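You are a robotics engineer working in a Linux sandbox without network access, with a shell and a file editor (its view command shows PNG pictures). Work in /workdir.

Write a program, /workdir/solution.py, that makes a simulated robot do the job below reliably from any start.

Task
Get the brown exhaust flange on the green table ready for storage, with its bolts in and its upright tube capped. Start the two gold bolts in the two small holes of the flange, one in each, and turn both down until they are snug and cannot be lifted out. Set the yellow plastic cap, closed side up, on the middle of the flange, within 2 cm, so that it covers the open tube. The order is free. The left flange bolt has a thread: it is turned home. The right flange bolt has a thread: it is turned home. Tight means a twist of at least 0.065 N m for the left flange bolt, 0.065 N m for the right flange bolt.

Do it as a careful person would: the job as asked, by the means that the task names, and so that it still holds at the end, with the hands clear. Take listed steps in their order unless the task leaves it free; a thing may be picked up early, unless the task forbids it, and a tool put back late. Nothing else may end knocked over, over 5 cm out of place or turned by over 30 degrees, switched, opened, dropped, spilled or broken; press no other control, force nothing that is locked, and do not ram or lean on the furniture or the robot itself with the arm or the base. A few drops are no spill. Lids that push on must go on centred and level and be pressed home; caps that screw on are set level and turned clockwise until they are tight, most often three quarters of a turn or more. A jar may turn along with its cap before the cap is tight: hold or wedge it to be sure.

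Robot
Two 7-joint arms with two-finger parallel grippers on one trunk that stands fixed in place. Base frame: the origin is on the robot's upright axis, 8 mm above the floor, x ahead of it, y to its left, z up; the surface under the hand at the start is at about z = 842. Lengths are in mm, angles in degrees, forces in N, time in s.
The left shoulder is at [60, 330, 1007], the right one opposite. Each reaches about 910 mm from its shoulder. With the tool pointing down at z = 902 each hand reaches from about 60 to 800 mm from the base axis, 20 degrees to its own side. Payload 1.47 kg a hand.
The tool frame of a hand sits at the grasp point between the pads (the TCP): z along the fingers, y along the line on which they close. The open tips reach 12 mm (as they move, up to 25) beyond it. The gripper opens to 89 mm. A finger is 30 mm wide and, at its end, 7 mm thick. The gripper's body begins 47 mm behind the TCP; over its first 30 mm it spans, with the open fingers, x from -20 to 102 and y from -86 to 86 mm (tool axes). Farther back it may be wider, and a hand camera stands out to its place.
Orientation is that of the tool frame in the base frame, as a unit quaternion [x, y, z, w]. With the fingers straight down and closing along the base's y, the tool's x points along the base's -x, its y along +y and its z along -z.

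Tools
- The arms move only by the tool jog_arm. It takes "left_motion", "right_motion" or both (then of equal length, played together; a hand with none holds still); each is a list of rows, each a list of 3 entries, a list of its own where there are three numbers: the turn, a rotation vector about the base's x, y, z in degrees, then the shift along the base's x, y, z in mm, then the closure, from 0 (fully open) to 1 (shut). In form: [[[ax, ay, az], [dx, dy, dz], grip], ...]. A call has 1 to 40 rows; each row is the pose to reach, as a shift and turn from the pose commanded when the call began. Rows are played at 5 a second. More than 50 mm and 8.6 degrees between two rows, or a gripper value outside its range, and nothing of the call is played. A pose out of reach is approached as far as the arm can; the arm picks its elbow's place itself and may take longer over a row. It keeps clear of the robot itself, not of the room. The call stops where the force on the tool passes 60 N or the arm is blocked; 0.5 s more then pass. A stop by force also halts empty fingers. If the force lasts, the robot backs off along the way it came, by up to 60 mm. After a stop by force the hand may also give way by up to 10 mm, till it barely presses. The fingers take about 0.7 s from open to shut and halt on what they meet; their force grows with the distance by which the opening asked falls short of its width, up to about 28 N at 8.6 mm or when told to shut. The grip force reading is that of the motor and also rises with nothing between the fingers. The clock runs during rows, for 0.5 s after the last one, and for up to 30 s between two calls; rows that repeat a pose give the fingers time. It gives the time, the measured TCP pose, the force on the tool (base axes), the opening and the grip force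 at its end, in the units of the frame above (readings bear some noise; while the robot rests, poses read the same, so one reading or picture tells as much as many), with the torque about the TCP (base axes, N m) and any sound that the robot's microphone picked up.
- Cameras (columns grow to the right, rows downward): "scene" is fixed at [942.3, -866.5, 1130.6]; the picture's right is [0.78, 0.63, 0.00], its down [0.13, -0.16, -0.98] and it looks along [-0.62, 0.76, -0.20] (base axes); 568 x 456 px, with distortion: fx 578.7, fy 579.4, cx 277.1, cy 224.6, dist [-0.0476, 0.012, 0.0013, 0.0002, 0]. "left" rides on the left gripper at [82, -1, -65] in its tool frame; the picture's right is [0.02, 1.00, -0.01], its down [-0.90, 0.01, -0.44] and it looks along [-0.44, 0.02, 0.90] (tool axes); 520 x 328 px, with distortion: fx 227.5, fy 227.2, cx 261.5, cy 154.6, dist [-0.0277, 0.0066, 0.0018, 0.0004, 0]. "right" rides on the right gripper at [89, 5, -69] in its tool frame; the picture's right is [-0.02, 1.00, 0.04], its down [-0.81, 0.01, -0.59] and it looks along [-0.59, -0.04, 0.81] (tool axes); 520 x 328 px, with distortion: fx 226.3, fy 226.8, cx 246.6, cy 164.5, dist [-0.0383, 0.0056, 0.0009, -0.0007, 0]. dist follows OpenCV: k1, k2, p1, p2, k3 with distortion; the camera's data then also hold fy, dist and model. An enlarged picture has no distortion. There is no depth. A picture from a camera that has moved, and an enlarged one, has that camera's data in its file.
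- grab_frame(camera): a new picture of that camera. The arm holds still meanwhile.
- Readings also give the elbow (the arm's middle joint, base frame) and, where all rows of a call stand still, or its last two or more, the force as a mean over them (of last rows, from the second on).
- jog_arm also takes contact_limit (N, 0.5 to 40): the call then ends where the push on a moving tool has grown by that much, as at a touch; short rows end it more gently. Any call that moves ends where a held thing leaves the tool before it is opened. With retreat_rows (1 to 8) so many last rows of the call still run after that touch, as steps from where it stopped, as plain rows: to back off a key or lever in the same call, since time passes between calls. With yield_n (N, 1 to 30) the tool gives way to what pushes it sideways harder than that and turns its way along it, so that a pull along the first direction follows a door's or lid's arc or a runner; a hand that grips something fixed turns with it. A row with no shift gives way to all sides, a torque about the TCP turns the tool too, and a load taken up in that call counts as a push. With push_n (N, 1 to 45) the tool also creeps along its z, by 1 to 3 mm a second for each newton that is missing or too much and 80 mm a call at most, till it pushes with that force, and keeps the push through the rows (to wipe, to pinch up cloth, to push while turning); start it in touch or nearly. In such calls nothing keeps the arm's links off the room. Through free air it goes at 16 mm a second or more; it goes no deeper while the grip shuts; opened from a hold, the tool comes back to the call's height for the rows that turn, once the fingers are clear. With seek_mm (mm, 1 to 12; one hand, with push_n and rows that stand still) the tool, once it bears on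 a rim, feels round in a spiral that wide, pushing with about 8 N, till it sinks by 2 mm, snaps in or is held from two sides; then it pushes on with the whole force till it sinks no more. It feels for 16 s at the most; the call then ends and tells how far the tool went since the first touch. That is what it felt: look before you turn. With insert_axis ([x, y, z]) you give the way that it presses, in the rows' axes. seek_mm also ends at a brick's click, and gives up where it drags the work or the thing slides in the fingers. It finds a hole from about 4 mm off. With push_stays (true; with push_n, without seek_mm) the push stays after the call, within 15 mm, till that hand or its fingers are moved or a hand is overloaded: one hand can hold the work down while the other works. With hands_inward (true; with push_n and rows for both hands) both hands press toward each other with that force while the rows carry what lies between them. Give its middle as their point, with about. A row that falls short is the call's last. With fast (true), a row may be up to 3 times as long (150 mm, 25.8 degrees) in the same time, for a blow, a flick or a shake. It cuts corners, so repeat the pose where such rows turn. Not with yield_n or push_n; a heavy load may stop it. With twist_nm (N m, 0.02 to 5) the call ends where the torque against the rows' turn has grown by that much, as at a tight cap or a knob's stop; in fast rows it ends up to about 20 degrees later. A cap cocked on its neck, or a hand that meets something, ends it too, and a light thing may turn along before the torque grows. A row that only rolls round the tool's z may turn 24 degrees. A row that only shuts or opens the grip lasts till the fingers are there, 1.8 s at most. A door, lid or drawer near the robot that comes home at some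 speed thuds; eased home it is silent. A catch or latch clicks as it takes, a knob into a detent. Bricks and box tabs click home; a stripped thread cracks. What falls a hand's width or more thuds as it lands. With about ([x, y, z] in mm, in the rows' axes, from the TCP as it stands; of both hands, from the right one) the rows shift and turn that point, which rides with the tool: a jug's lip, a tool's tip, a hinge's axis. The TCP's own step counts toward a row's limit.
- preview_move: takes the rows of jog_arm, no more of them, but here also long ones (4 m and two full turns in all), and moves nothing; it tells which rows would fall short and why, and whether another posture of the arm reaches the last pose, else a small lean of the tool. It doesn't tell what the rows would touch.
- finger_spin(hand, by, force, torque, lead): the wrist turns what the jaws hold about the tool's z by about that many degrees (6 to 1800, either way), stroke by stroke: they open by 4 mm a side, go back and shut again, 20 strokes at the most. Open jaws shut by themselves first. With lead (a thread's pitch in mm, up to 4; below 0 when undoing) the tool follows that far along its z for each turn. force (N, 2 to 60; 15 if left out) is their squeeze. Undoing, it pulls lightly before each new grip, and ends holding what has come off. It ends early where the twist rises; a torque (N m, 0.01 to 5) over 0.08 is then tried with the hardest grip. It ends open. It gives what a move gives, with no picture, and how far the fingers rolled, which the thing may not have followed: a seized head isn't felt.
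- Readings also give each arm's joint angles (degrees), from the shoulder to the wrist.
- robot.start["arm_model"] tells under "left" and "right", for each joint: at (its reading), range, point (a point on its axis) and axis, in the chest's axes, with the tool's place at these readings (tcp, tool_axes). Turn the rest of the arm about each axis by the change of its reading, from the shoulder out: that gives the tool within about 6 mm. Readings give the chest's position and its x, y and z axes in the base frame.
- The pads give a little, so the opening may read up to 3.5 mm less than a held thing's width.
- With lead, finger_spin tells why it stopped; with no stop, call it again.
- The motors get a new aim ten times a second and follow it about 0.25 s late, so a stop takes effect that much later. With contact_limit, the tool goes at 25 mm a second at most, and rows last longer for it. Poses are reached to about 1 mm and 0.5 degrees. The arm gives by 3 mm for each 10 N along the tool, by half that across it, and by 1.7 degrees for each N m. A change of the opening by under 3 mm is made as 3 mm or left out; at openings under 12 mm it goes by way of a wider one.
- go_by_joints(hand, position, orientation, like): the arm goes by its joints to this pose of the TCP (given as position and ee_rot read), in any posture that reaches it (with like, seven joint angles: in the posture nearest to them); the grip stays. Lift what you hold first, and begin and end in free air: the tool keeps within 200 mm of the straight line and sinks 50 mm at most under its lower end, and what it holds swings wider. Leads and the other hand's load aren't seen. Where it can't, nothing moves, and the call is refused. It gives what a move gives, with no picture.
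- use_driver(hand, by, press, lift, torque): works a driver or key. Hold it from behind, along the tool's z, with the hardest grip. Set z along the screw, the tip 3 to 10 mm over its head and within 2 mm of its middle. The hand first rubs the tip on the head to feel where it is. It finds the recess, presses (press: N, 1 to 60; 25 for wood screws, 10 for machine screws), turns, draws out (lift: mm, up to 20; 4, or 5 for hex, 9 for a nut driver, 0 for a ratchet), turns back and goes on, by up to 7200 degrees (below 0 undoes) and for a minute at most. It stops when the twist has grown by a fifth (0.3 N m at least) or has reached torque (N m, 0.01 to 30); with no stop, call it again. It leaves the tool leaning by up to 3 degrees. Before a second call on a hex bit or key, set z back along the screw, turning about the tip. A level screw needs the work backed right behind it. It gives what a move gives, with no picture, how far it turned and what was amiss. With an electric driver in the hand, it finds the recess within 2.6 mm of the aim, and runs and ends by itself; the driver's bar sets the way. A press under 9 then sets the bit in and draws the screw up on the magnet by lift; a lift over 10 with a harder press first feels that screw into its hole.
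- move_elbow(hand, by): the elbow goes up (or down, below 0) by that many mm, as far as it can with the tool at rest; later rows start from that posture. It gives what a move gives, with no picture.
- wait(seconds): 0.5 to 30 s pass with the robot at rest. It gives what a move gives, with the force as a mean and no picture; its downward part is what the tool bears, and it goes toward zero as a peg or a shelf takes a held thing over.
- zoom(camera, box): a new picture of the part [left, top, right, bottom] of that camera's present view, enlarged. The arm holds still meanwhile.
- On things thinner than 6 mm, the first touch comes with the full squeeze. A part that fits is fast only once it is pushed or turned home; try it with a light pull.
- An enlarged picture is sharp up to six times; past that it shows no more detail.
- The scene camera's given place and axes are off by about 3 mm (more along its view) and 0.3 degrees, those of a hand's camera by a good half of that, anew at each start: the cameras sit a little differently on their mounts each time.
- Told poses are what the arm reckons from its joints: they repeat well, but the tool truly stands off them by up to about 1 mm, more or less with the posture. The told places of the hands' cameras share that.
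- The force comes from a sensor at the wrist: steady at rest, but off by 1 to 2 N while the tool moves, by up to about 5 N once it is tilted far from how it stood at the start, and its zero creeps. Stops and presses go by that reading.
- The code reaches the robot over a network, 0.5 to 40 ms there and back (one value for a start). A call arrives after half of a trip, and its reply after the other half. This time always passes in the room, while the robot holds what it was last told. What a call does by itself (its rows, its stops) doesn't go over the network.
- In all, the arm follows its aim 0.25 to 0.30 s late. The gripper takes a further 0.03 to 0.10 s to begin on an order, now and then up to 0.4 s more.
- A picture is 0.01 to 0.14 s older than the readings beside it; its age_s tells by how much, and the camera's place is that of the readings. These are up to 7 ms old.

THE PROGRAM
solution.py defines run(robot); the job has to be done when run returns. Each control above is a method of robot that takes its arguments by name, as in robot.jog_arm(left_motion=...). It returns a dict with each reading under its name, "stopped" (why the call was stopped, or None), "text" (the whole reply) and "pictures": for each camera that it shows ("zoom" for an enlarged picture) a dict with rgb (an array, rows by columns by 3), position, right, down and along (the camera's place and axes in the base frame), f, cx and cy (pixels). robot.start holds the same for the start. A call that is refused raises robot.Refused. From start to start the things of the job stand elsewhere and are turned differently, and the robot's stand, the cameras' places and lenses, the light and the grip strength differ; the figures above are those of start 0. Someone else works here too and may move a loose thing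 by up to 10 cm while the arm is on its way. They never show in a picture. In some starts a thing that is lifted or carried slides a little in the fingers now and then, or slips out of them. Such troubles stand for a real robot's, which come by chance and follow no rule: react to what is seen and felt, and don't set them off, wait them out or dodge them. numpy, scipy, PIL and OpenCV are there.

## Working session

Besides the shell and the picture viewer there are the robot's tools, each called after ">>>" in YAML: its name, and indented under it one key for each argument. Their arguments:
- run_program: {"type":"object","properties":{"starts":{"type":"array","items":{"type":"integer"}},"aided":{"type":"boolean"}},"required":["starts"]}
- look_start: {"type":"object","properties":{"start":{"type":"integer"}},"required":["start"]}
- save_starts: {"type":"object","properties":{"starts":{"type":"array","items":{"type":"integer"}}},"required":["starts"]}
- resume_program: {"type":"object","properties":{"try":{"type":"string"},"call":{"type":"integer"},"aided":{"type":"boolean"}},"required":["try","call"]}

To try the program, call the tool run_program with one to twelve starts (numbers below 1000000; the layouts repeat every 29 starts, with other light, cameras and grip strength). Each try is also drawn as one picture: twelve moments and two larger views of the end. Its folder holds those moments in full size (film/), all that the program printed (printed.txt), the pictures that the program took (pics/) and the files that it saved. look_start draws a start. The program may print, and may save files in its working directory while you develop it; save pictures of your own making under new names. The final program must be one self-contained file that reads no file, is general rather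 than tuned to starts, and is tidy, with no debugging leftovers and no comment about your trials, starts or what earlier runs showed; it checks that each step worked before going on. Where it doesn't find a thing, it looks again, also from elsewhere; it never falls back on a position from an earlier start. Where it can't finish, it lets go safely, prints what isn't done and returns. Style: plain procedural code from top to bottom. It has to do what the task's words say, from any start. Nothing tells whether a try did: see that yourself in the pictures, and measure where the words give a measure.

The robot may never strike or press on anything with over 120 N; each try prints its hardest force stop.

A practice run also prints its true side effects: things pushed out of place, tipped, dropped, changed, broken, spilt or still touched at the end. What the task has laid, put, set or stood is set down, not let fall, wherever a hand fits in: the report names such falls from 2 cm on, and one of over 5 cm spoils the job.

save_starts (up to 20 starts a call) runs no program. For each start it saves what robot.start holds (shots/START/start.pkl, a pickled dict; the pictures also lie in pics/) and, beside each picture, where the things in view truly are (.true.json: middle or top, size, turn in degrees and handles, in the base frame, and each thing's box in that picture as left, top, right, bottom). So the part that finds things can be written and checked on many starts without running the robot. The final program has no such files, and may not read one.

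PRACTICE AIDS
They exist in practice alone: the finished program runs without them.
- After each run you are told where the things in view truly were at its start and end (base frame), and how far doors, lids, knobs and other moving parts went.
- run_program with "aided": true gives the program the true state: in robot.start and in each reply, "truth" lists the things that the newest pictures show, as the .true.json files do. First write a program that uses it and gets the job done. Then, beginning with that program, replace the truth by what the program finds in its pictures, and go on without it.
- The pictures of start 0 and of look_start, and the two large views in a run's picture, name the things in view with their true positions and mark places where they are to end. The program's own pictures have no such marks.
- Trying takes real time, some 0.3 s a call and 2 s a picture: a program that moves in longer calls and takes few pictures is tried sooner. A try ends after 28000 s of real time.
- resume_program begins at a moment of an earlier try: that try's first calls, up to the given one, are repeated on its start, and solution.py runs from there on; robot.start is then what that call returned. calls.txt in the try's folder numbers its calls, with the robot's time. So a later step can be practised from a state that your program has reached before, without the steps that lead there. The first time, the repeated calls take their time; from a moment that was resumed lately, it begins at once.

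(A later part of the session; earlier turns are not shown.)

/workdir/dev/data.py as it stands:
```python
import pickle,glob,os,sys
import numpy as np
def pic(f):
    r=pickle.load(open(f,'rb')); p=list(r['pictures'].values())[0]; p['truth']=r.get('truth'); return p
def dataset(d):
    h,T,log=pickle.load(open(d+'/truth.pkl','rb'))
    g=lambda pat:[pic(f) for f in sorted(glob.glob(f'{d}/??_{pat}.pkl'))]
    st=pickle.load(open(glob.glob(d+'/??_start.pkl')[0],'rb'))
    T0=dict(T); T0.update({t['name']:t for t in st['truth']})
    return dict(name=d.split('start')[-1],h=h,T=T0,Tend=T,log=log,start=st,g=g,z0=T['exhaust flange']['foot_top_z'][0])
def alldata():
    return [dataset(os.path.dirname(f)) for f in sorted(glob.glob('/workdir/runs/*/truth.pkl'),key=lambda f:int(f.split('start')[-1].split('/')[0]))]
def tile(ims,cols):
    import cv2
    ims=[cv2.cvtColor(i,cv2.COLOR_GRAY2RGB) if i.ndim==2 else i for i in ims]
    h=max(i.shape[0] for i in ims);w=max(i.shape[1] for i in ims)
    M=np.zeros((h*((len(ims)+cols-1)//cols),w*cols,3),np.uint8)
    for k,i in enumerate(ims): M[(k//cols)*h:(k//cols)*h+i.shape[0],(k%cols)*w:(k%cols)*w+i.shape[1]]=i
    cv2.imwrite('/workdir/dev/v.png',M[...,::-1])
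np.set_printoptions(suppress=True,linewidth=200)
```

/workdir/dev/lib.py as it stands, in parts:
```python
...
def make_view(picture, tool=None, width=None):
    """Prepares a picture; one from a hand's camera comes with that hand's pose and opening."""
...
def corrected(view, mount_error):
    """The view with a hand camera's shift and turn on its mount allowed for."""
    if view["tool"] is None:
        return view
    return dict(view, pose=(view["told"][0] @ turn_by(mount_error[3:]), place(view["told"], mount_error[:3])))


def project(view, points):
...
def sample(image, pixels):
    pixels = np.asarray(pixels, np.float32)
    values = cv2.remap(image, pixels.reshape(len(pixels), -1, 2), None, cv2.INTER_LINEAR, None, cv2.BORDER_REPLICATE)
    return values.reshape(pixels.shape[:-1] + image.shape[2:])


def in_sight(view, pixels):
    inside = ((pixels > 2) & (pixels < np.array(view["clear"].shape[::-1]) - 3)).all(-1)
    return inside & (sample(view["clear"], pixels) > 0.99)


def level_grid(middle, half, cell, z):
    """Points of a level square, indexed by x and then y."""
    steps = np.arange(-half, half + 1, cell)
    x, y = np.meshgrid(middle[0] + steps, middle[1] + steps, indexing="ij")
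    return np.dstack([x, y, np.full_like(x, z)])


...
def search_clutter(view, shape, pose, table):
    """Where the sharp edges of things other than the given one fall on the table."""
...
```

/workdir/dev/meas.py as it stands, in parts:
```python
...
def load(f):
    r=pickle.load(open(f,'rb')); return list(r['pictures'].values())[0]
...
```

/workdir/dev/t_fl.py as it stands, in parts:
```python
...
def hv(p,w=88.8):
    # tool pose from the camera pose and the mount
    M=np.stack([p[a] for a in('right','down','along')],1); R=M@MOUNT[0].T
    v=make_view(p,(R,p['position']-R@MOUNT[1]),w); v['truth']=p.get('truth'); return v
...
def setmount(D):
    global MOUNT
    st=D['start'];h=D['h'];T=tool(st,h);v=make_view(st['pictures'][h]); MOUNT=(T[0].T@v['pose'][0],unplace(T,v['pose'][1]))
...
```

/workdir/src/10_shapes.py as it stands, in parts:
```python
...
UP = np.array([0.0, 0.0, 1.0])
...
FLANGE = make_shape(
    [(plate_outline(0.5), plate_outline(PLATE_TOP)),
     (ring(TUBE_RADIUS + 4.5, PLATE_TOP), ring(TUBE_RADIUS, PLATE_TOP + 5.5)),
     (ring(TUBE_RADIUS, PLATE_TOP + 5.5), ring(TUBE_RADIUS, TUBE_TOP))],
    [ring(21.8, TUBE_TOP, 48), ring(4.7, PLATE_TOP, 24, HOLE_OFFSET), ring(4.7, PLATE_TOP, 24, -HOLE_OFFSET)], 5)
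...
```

View /workdir/runs/009_start0/film.png

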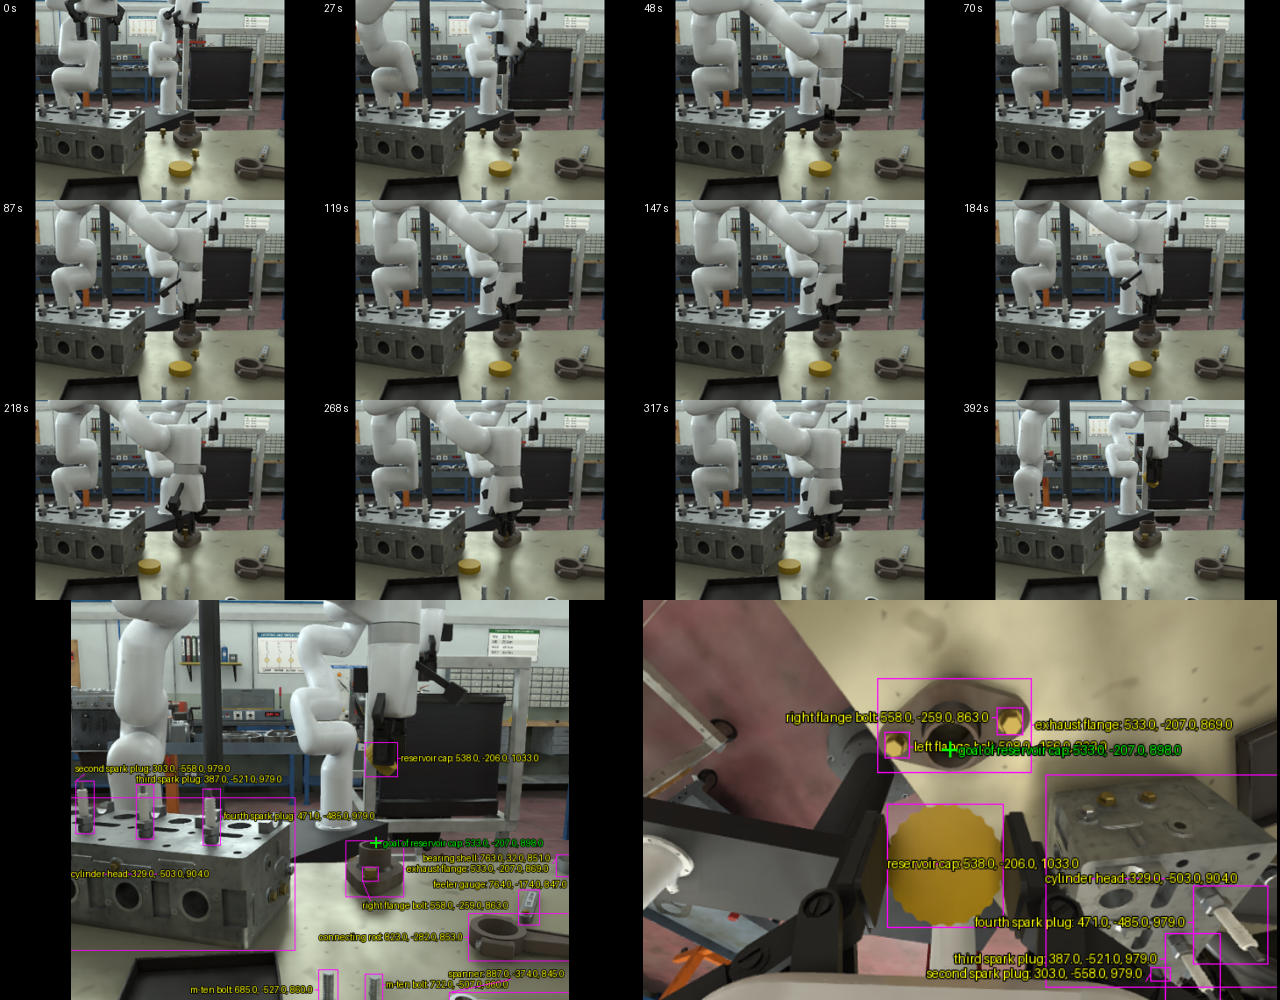

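```bash
cd /workdir && for s in 0 7 12; do grep -h "^> measure_flange\|^> feel_height\|^> see_load\|^> pick_up\|^> grip_started" runs/009_start$s/log.txt | cut -c1-190; echo; done; sed -n 40,75p runs/009_start7/log.txt | cut -c1-170
```

```text
> measure_flange [6] = True <[ 533.  -206.6  840.6] y116.2 t0.0> sup 0.85 me [0.27, 1.11, -0.05, -0.18, -0.03, 0.03] sc 0.9987 table 840.6
> feel_height  = None <[ 533.2 -206.6  842.3] y116.2 t0.0> sup 0.84 me [0.2, 2.09, -1.4, -0.18, -0.03, 0.03] sc 0.9987 table 842.3
> pick_up bolt <[ 468.  -250.9  842.3] y12.0 t0.0> [ 468.  -250.9  888.3  192.     0. ] 17.00 = None 
> see_load  = None [ 0.2  0.3 46.5] axis [ 0.3 -0.2] sup 0.89
> grip_started_bolt 1 = (14.57,300.46) 
> pick_up bolt <[ 634.3 -329.3  842.3] y72.3 t0.0> [ 634.3 -329.3  888.3  192.3    0. ] 17.00 = None 
> see_load  = None [ 0.6  0.5 46.6] axis [ 0.1 -0.4] sup 0.88
> grip_started_bolt -1 = (15.09,240.20) 
> pick_up cap <[ 574.3 -442.1  842.3] y0.0 t0.0> [ 577.4 -440.4  870.5   30.    45. ] 53.46 = None 

> measure_flange [6] = True <[572.3 121.8 848.1] y77.9 t0.1> sup 0.87 me [-2.48, 0.3, 0.83, -0.25, 0.3, -0.03] sc 0.9969 table 848.1
> feel_height  = None <[573.2 122.5 848.1] y78.0 t0.1> sup 0.92 me [-2.48, 0.28, 0.85, -0.25, 0.3, -0.03] sc 0.9969 table 848.1
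> pick_up bolt <[687.6  29.  848.1] y55.2 t0.0> [687.6  29.  894.1 235.2   0. ] 17.00 = None 
> see_load  = None [-0.9 -0.1 47.4] axis [ 0.5 -1.6] sup 0.89
> grip_started_bolt 1 = (13.55,300.21) 
> pick_up bolt <[511.5 -25.5 848.1] y-4.6 t0.0> [511.5 -25.5 894.1 295.4   0. ] 17.00 = None 
> see_load  = None [-0.1  0.1 46. ] axis [ 0.1 -2.2] sup 0.92
> grip_started_bolt -1 = (13.94,300.10) 

> measure_flange [6] = True <[ 597.2 -259.7  848.5] y50.5 t0.0> sup 0.84 me [1.36, 0.26, 1.58, -0.06, 0.08, 0.3] sc 0.9967 table 848.5
> feel_height  = None <[ 597.3 -259.3  850.2] y50.4 t0.0> sup 0.84 me [1.33, 1.15, 0.12, -0.06, 0.08, 0.3] sc 0.9967 table 850.2
> pick_up bolt <[ 616.6 -361.3  850.2] y68.2 t0.0> [ 616.6 -361.3  896.2  188.2    0. ] 17.00 = None 
> see_load  = None [ 0.4 -0.3 45.3] axis [0.1 0.6] sup 0.92
> grip_started_bolt 1 = (14.18,300.12) 
> grip_started_bolt 1 = (2.06,127.80) 
> pick_up cap <[ 606.2 -453.7  850.2] y0.0 t0.0> [ 606.2 -453.7  875.2  165.     0. ] 53.52 = None 
> see_load  = None [-0.3 -0.8 25.6] axis [-0.5  0.3] sup 0.92

> feel_height  = None <[573.2 122.5 848.1] y78.0 t0.1> sup 0.92 me [-2.48, 0.28, 0.85, -0.25, 0.3, -0.03] sc 0.9969 table 848.1
31 52.5 jog l8  [ 623.4   61.1 1057.3 -160.7    0.2] F [0.2, 0.8, -0.7] Mz 0.01 w 16.8 q7 32 el 1204 
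32 zoom left [237, 13, 374, 100] 
> match_patch . [30] [327] [7] = (<[687.6  29.  848.1] y55.2 t0.0>,0.93) 
> best_stance [6] 33.00 [432] = [687.6  29.  894.1 235.2   0. ] 
33 55.0 jog l9  [ 687.4   28.5  925.7 -124.8    0.2] F [0.1, 0.5, 0.4] Mz 0.0 w 32.8 q7 70 el 1115 
34 zoom left [217, 120, 320, 185] 
> match_patch . [30] [327] [7] = (<[687.1  28.9 848.1] y54.5 t0.0>,0.96) 
35 57.1 jog l7 {'contact_limit': 5} [ 687.3   29.4  893.3 -124.9   -0.4] F [-0.2, 0.0, 0.0] Mz 0.01 w 32.8 q7 67 el 1113 
36 zoom left [210, 141, 334, 219] 
> match_patch . [30] [327] [7] = (<[687.5  30.1 848.1] y-5.1 t0.0>,0.95) 
37 58.0 jog l1  [ 687.7   30.5  893.9 -124.9    0.1] F [-0.2, 1.1, -0.5] Mz 0.01 w 32.8 q7 67 el 1114 
38 58.8 jog l1  [ 687.4   29.4  894.3 -124.9    0.1] F [0.0, 0.3, -0.2] Mz -0.01 w 32.8 q7 67 el 1114 
39 59.6 jog l1  [ 686.8   30.3  893.8 -124.9    0.1] F [-0.1, 0.1, -0.3] Mz 0.0 w 32.8 q7 67 el 1116 
40 60.5 jog l1  [ 687.7   30.7  894.9 -124.7   -0.3] F [0.1, 0.5, 0.3] Mz 0.0 w 17.2 q7 67 el 1113 
41 61.7 jog l3  [ 687.4   30.2  935.8 -124.7   -0.3] F [0.0, 0.4, -0.4] Mz 0.01 w 17.2 q7 70 el 1108 
> pick_up bolt <[687.6  29.  848.1] y55.2 t0.0> [687.6  29.  894.1 235.2   0. ] 17.00 = None 
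> turning_range 1 = [63] 
42 66.7 jog l21  [584.7 178.4 937.7 -41.2   0.2] F [0.1, 0.3, -0.3] Mz 0.01 w 17.2 q7 127 el 1217 
43 zoom left [118, 91, 362, 245] right[586, 179, 906]y79t1
> see_flange [585.  178.  903.1] = 1.07 <[572.3 122.6 848.1] y77.8 t0.1> sup 0.91
> turning_range 1 = [63] 
44 zoom left [216, 143, 329, 214] 
> see_load  = None [-0.9 -0.1 47.4] axis [ 0.5 -1.6] sup 0.89
45 68.2 jog l4 {'contact_limit': 5} [583.9 178.1 919.4 -41.3   0.2] F [0.1, 0.1, -0.2] Mz 0.01 w 17.2 q7 127 el 1213 
46 zoom left [118, 91, 363, 246] right[585, 179, 888]y79t1
> see_flange [584.3 178.1 868. ] = 0.93 <[572.1 121.7 848.1] y77.9 t0.1> sup 0.89
47 69.0 jog l1  [583.9 178.4 919.5 -40.7  -0.3] F [0.3, 0.3, -0.3] Mz 0.0 w 17.2 q7 127 el 1214 
48 69.8 jog l1  [583.2 177.8 919.4 -41.2   0.2] F [0.1, 0.2, -0.5] Mz 0.0 w 17.2 q7 127 el 1213 
49 71.5 jog l12 {'contact_limit': 3} [582.9 177.6 916.1 -41.2   0.1] F [-0.1, 1.5, -0.6] Mz 0.0 w 16.8 q7 127 el 1213 ["stopped in row 6 (left hand): the force on the too
50 72.7 jog l3 {'push_n': 5} [583.1 177.6 916.1 -41.3   0.1] F [-2.5, 0.9, 6.6] Mz 0.0 w 16.8 q7 127 el 1213 
> turning_range 1 = [63] 
51 76.4 jog l14 {'push_n': 5, 'twist_nm': 0.1} [583.5 177.  914.3  18.6   0.2] F [-1.8, 2.1, 4.5] Mz 0.01 w 16.8 q7 -150 el 1271 
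52 77.5 jog l3  [583.2 177.1 914.3  18.6   0.2] F [1.6, -0.6, 2.2] Mz 0.0 w 16.8 q7 -150 el 1271 
53 78.7 jog l3  [583.2 177.1 914.4  18.8   0.2] F [0.4, 0.4, 0.4] Mz 0.0 w 16.8 q7 -150 el 1271 
54 79.8 jog l3  [583.  177.3 914.5  18.8   0.2] F [-0.1, 0.5, -4.5] Mz 0.02 w 16.8 q7 -150 el 1271 
```

```bash
cd /workdir && cat > dev/t_c.py <<'EOF'
import sys; sys.path.insert(0,'/workdir/dev')
from lib import *
from data import *
import glob,pickle
def views_of(run, pred):
    P=pickle.load(open(run+'/pics.pkl','rb'))
    files=sorted(glob.glob(run+'/pics/*.png'))
    files=[f for f in files if not f.split('/')[-1].startswith('000_')]
    assert len(files)==len(P),(len(files),len(P))
    out=[]
    for f,(n,meta,tool,w,j) in zip(files,P):
        if pred(n,f):
            p=dict(meta,rgb=cv2.imread(f)[...,::-1].copy())
            v=make_view(p) if 'scene' in f else corrected(make_view(p,tool,w),j['mount_error'])
            out.append((n,v,j))
    return out
if __name__=='__main__':
    for s in (0,7,12):
        V=views_of(f'/workdir/runs/009_start{s}',lambda n,f:n<16 and 'zoom' not in f)
        print(s,[n for n,_,_ in V])
EOF
python3 dev/t_c.py; sed -n 1,40p dev/t_s.py; ls runs/008_* -d | tr '\n' ' '; ls runs/008_start1
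```

```text
from t_fl import *
import t_fl
cal=pickle.load(open('/workdir/dev/cal.pkl','rb')); ims=[]; HS={}
for D in alldata():
    setmount(D); p,me=cal[D['name']]; z0=p[1][2]; T=D['T']; t=time.time()
    V=[corrected(t_fl.hv(q),me) for q in D['g']('sv')]; c=V[0]['tool'][1]*[1,1,0]+z0*UP
    def lab(q):
        for n in ('left flange bolt','right flange bolt','reservoir cap'):
            d=length(q[:2]-T[n]['centre'][:2])
            if d<(30 if 'cap' in n else 15): return f'{n[:2]}({d:.0f})'
        return 'x'
    b=search_yellow(V,c,400,z0+22,10); k=search_yellow(V,c,400,z0+14,26); k0=search_yellow([make_view(D['start']['pictures']['scene'])],c,600,862,26)
    H,s=search_cylinder_head(V,c,z0); Ht=T['cylinder head']
    print(D['name'],' '.join(f'{lab(q)}{s:.2f}' for q,s in b[:7]),'|',' '.join(f'{lab(q)}{s:.2f}' for q,s in k[:2]),'|',' '.join(f'{lab(q)}{s:.2f}' for q,s in k0[:2]),'| H',round(s,2),((H[1]-Ht['centre'])@turn('z',Ht['yaw']))[:2].round(),wrap(bearing(H[0][:,0])-Ht['yaw'],180).round(),round(time.time()-t,1))
    G=level_grid(c,480,3,z0+DECK_TOP); G0=level_grid(c,480,3,z0+4)
    def avg(G): return np.uint8(sum(sample(np.float32(v['rgb']),project(v,G))*in_sight(v,project(v,G))[...,None] for v in V)/np.maximum(1,sum(in_sight(v,project(v,G))*1 for v in V))[...,None])
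    im=avg(G0); m=(abs(unplace(H,G)[...,:2])<DECK_HALF+25).all(2)
    cl=search_clutter(V,c,z0); M=np.zeros(m.shape,bool); M[tuple(np.int32((cl-c)[:,:2]/3+160.5).T)]=1
    im[m]=avg(G)[m]; im[M&~ndimage.binary_erosion(M)&~m]=(255,0,255)
    cv2.polylines(im,[np.int32((place(H,oblong(-DECK_HALF[0],DECK_HALF[0],-DECK_HALF[1],DECK_HALF[1],0))-c)[:,1::-1]/3+160.5)],True,(0,255,0))
    ims.append(im)
tile(ims,5)
runs/008_start1 runs/008_start12 runs/008_start13 runs/008_start21 runs/008_start23 runs/008_start24 runs/008_start25 runs/008_start4 runs/008_start5 runs/008_start7 00_start.pkl
01_sv.pkl
02_sv.pkl
03_sv.pkl
04_sv.pkl
05_sv.pkl
06_sv.pkl
07_fl.pkl
08_fl_F.pkl
09_fl.pkl
10_fl_F.pkl
11_fl.pkl
12_fl_F.pkl
13_fl.pkl
14_fl_F.pkl
15_lehi.pkl
16_lehi_B.pkl
17_lelo.pkl
18_lelo_B.pkl
19_rihi.pkl
20_rihi_B.pkl
21_rilo.pkl
22_rilo_B.pkl
23_rehi.pkl
24_rehi_B.pkl
25_relo.pkl
26_relo_B.pkl
calls.txt
film
film.png
pics
printed.txt
solution.py
truth.pklTraceback (most recent call last):
  File "/workdir/dev/t_c.py", line 19, in <module>
    V=views_of(f'/workdir/runs/009_start{s}',lambda n,f:n<16 and 'zoom' not in f)
  File "/workdir/dev/t_c.py", line 9, in views_of
    assert len(files)==len(P),(len(files),len(P))
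           ^^^^^^^^^^^^^^^^^^
AssertionError: (53, 47)
```

```bash
cd /workdir && ls runs/009_start0/pics/*.png | xargs -n1 basename | tr '\n' ' '; python3 -c "
import pickle
P=pickle.load(open('/workdir/runs/009_start0/pics.pkl','rb'))
print([p[0] for p in P]); print(P[0][1])"; head -12 runs/009_start0/calls.txt | cut -c1-150; cat dev/t_fl.py | head -30
```

```text
000_left.png 000_right.png 000_scene.png 004_right.png 006_right.png 009_right.png 011_right.png 013_right.png 016_right.png 019_zoom.png 023_zoom.png 027_zoom.png 030_zoom.png 033_zoom.png 039_zoom.png 042_zoom.png 044_zoom.png 050_zoom.png 051_zoom.png 054_zoom.png 067_zoom.png 068_zoom.png 130_zoom.png 131_zoom.png 133_zoom.png 135_zoom.png 138_zoom.png 140_zoom.png 144_zoom.png 145_zoom.png 147_zoom.png 160_zoom.png 161_zoom.png 233_zoom.png 234_zoom.png 236_zoom.png 238_zoom.png 240_zoom.png 242_zoom.png 244_right.png 245_scene.png 247_zoom.png 249_zoom.png 251_zoom.png 255_zoom.png 257_right.png 261_right.png 262_zoom.png 265_zoom.png 266_zoom.png 270_zoom.png 271_zoom.png 275_zoom.png 276_zoom.png 280_zoom.png 281_zoom.png [16, 19, 22, 25, 27, 32, 34, 36, 41, 42, 44, 55, 56, 105, 106, 108, 110, 112, 114, 118, 119, 121, 132, 133, 197, 198, 200, 202, 204, 206, 208, 209, 211, 213, 215, 219, 221, 224, 225, 228, 229, 233, 234, 238, 239, 243, 244]
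{'position': array([ 387.2, -142.8, 1126.4]), 'right': array([ 0.355 ,  0.9342, -0.0351]), 'down': array([ 0.764 , -0.2682,  0.5869]), 'along': array([ 0.5389, -0.2352, -0.8089]), 'f': 583.6, 'cx': 257.3, 'cy': 216.2, 'age_s': 0.031}
1 6.8 s jog_arm
2 9.2 s jog_arm
3 9.2 s grab_frame
4 11.3 s jog_arm
5 11.3 s grab_frame
6 13.5 s jog_arm
7 13.5 s grab_frame
8 15.7 s jog_arm
9 15.7 s grab_frame
10 17.9 s jog_arm
11 17.9 s grab_frame
12 20.1 s jog_arm
from data import *
from lib import *
import time
def hv(p,w=88.8):
    # tool pose from the camera pose and the mount
    M=np.stack([p[a] for a in('right','down','along')],1); R=M@MOUNT[0].T
    v=make_view(p,(R,p['position']-R@MOUNT[1]),w); v['truth']=p.get('truth'); return v
def tool(st,h): return Rotation.from_quat(st[h+'_ee_rot']).as_matrix(),np.array(st[h+'_position'])
def setmount(D):
    global MOUNT
    st=D['start'];h=D['h'];T=tool(st,h);v=make_view(st['pictures'][h]); MOUNT=(T[0].T@v['pose'][0],unplace(T,v['pose'][1]))
def overlay(v,shape,pose,im=None):
    im=v['rgb'].copy() if im is None else im
    for u in visible_edges(v,shape,pose)[1]: cv2.circle(im,(int(u[0]*16),int(u[1]*16)),10,(0,255,0),-1,cv2.LINE_AA,4)
    return im
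def resid(v,shape,p,RES,reach=1.2):
    pts,tg,n,w=match_edges(v,shape,p,reach); u=project(v,place(p,pts)); d=((tg-u)*n).sum(1)
    for q,dd,nn,uu,ww in zip(pts,d,n,u,w/w.max()):
        c=np.array([np.sign(q[0])*57,0,0]) if abs(length(abs(q[:2])-[57,0])-4.7)<.3 else np.zeros(3)
        rad=unit((q-c)*[1,1,0]); r=length((q-c)[:2])
        key=(round(min(r,40)),round(float(q[2]),1))
        if ww>.5: RES.setdefault(key,[]).append([dd,(project(v,place(p,q+rad*.1))-uu)@nn*10,(project(v,place(p,q+UP*.1))-uu)@nn*10])
def report(RES,n=150):
    for k,a in sorted(RES.items()):
        a=np.array(a)
        if len(a)>n:
            from scipy.optimize import least_squares
            print(k,len(a),'dr,dz',least_squares(lambda x:a[:,1:]@x-a[:,0],[0,0],loss='cauchy',f_scale=.5).x.round(2),end='; ')
RES={}
if __name__=='__main__':
```

```bash
cd /workdir && df -h . | tail -1; nproc; cat > dev/t_s.py <<'EOF'
from t_fl import *
import t_fl
cal=pickle.load(open('/workdir/dev/cal.pkl','rb')); ims=[]; HS={}
for D in alldata():
    setmount(D); p,me=cal[D['name']]; z0=p[1][2]; T=D['T']; t=time.time()
    V=[corrected(t_fl.hv(q),me) for q in D['g']('sv')]; c=V[0]['tool'][1]*[1,1,0]+z0*UP
    G0=level_grid(c,320,2,z0)
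    cnt=sum(in_sight(v,project(v,G0))*1 for v in V)
    im=np.uint8(sum(sample(np.float32(v['rgb']),project(v,G0))*in_sight(v,project(v,G0))[...,None] for v in V)/np.maximum(1,cnt)[...,None])
    cl=np.vstack([search_clutter(v,FLANGE,p,z0) for v in V]); cl=cl[(abs(cl-c)[:,:2]<319).all(1)]
    M=np.zeros(cnt.shape,bool); M[tuple(np.int32((cl-c)[:,:2]/2+160.5).T)]=1
    im[M]=(255,0,255)
    cv2.putText(im,D['name'],(3,15),0,.5,(0,255,255))
    ims.append(im)
tile(ims,4)
EOF
cd dev && python3 t_s.py
```

```text
/dev/vda        252G  1.9G   80G   3% /
2
```

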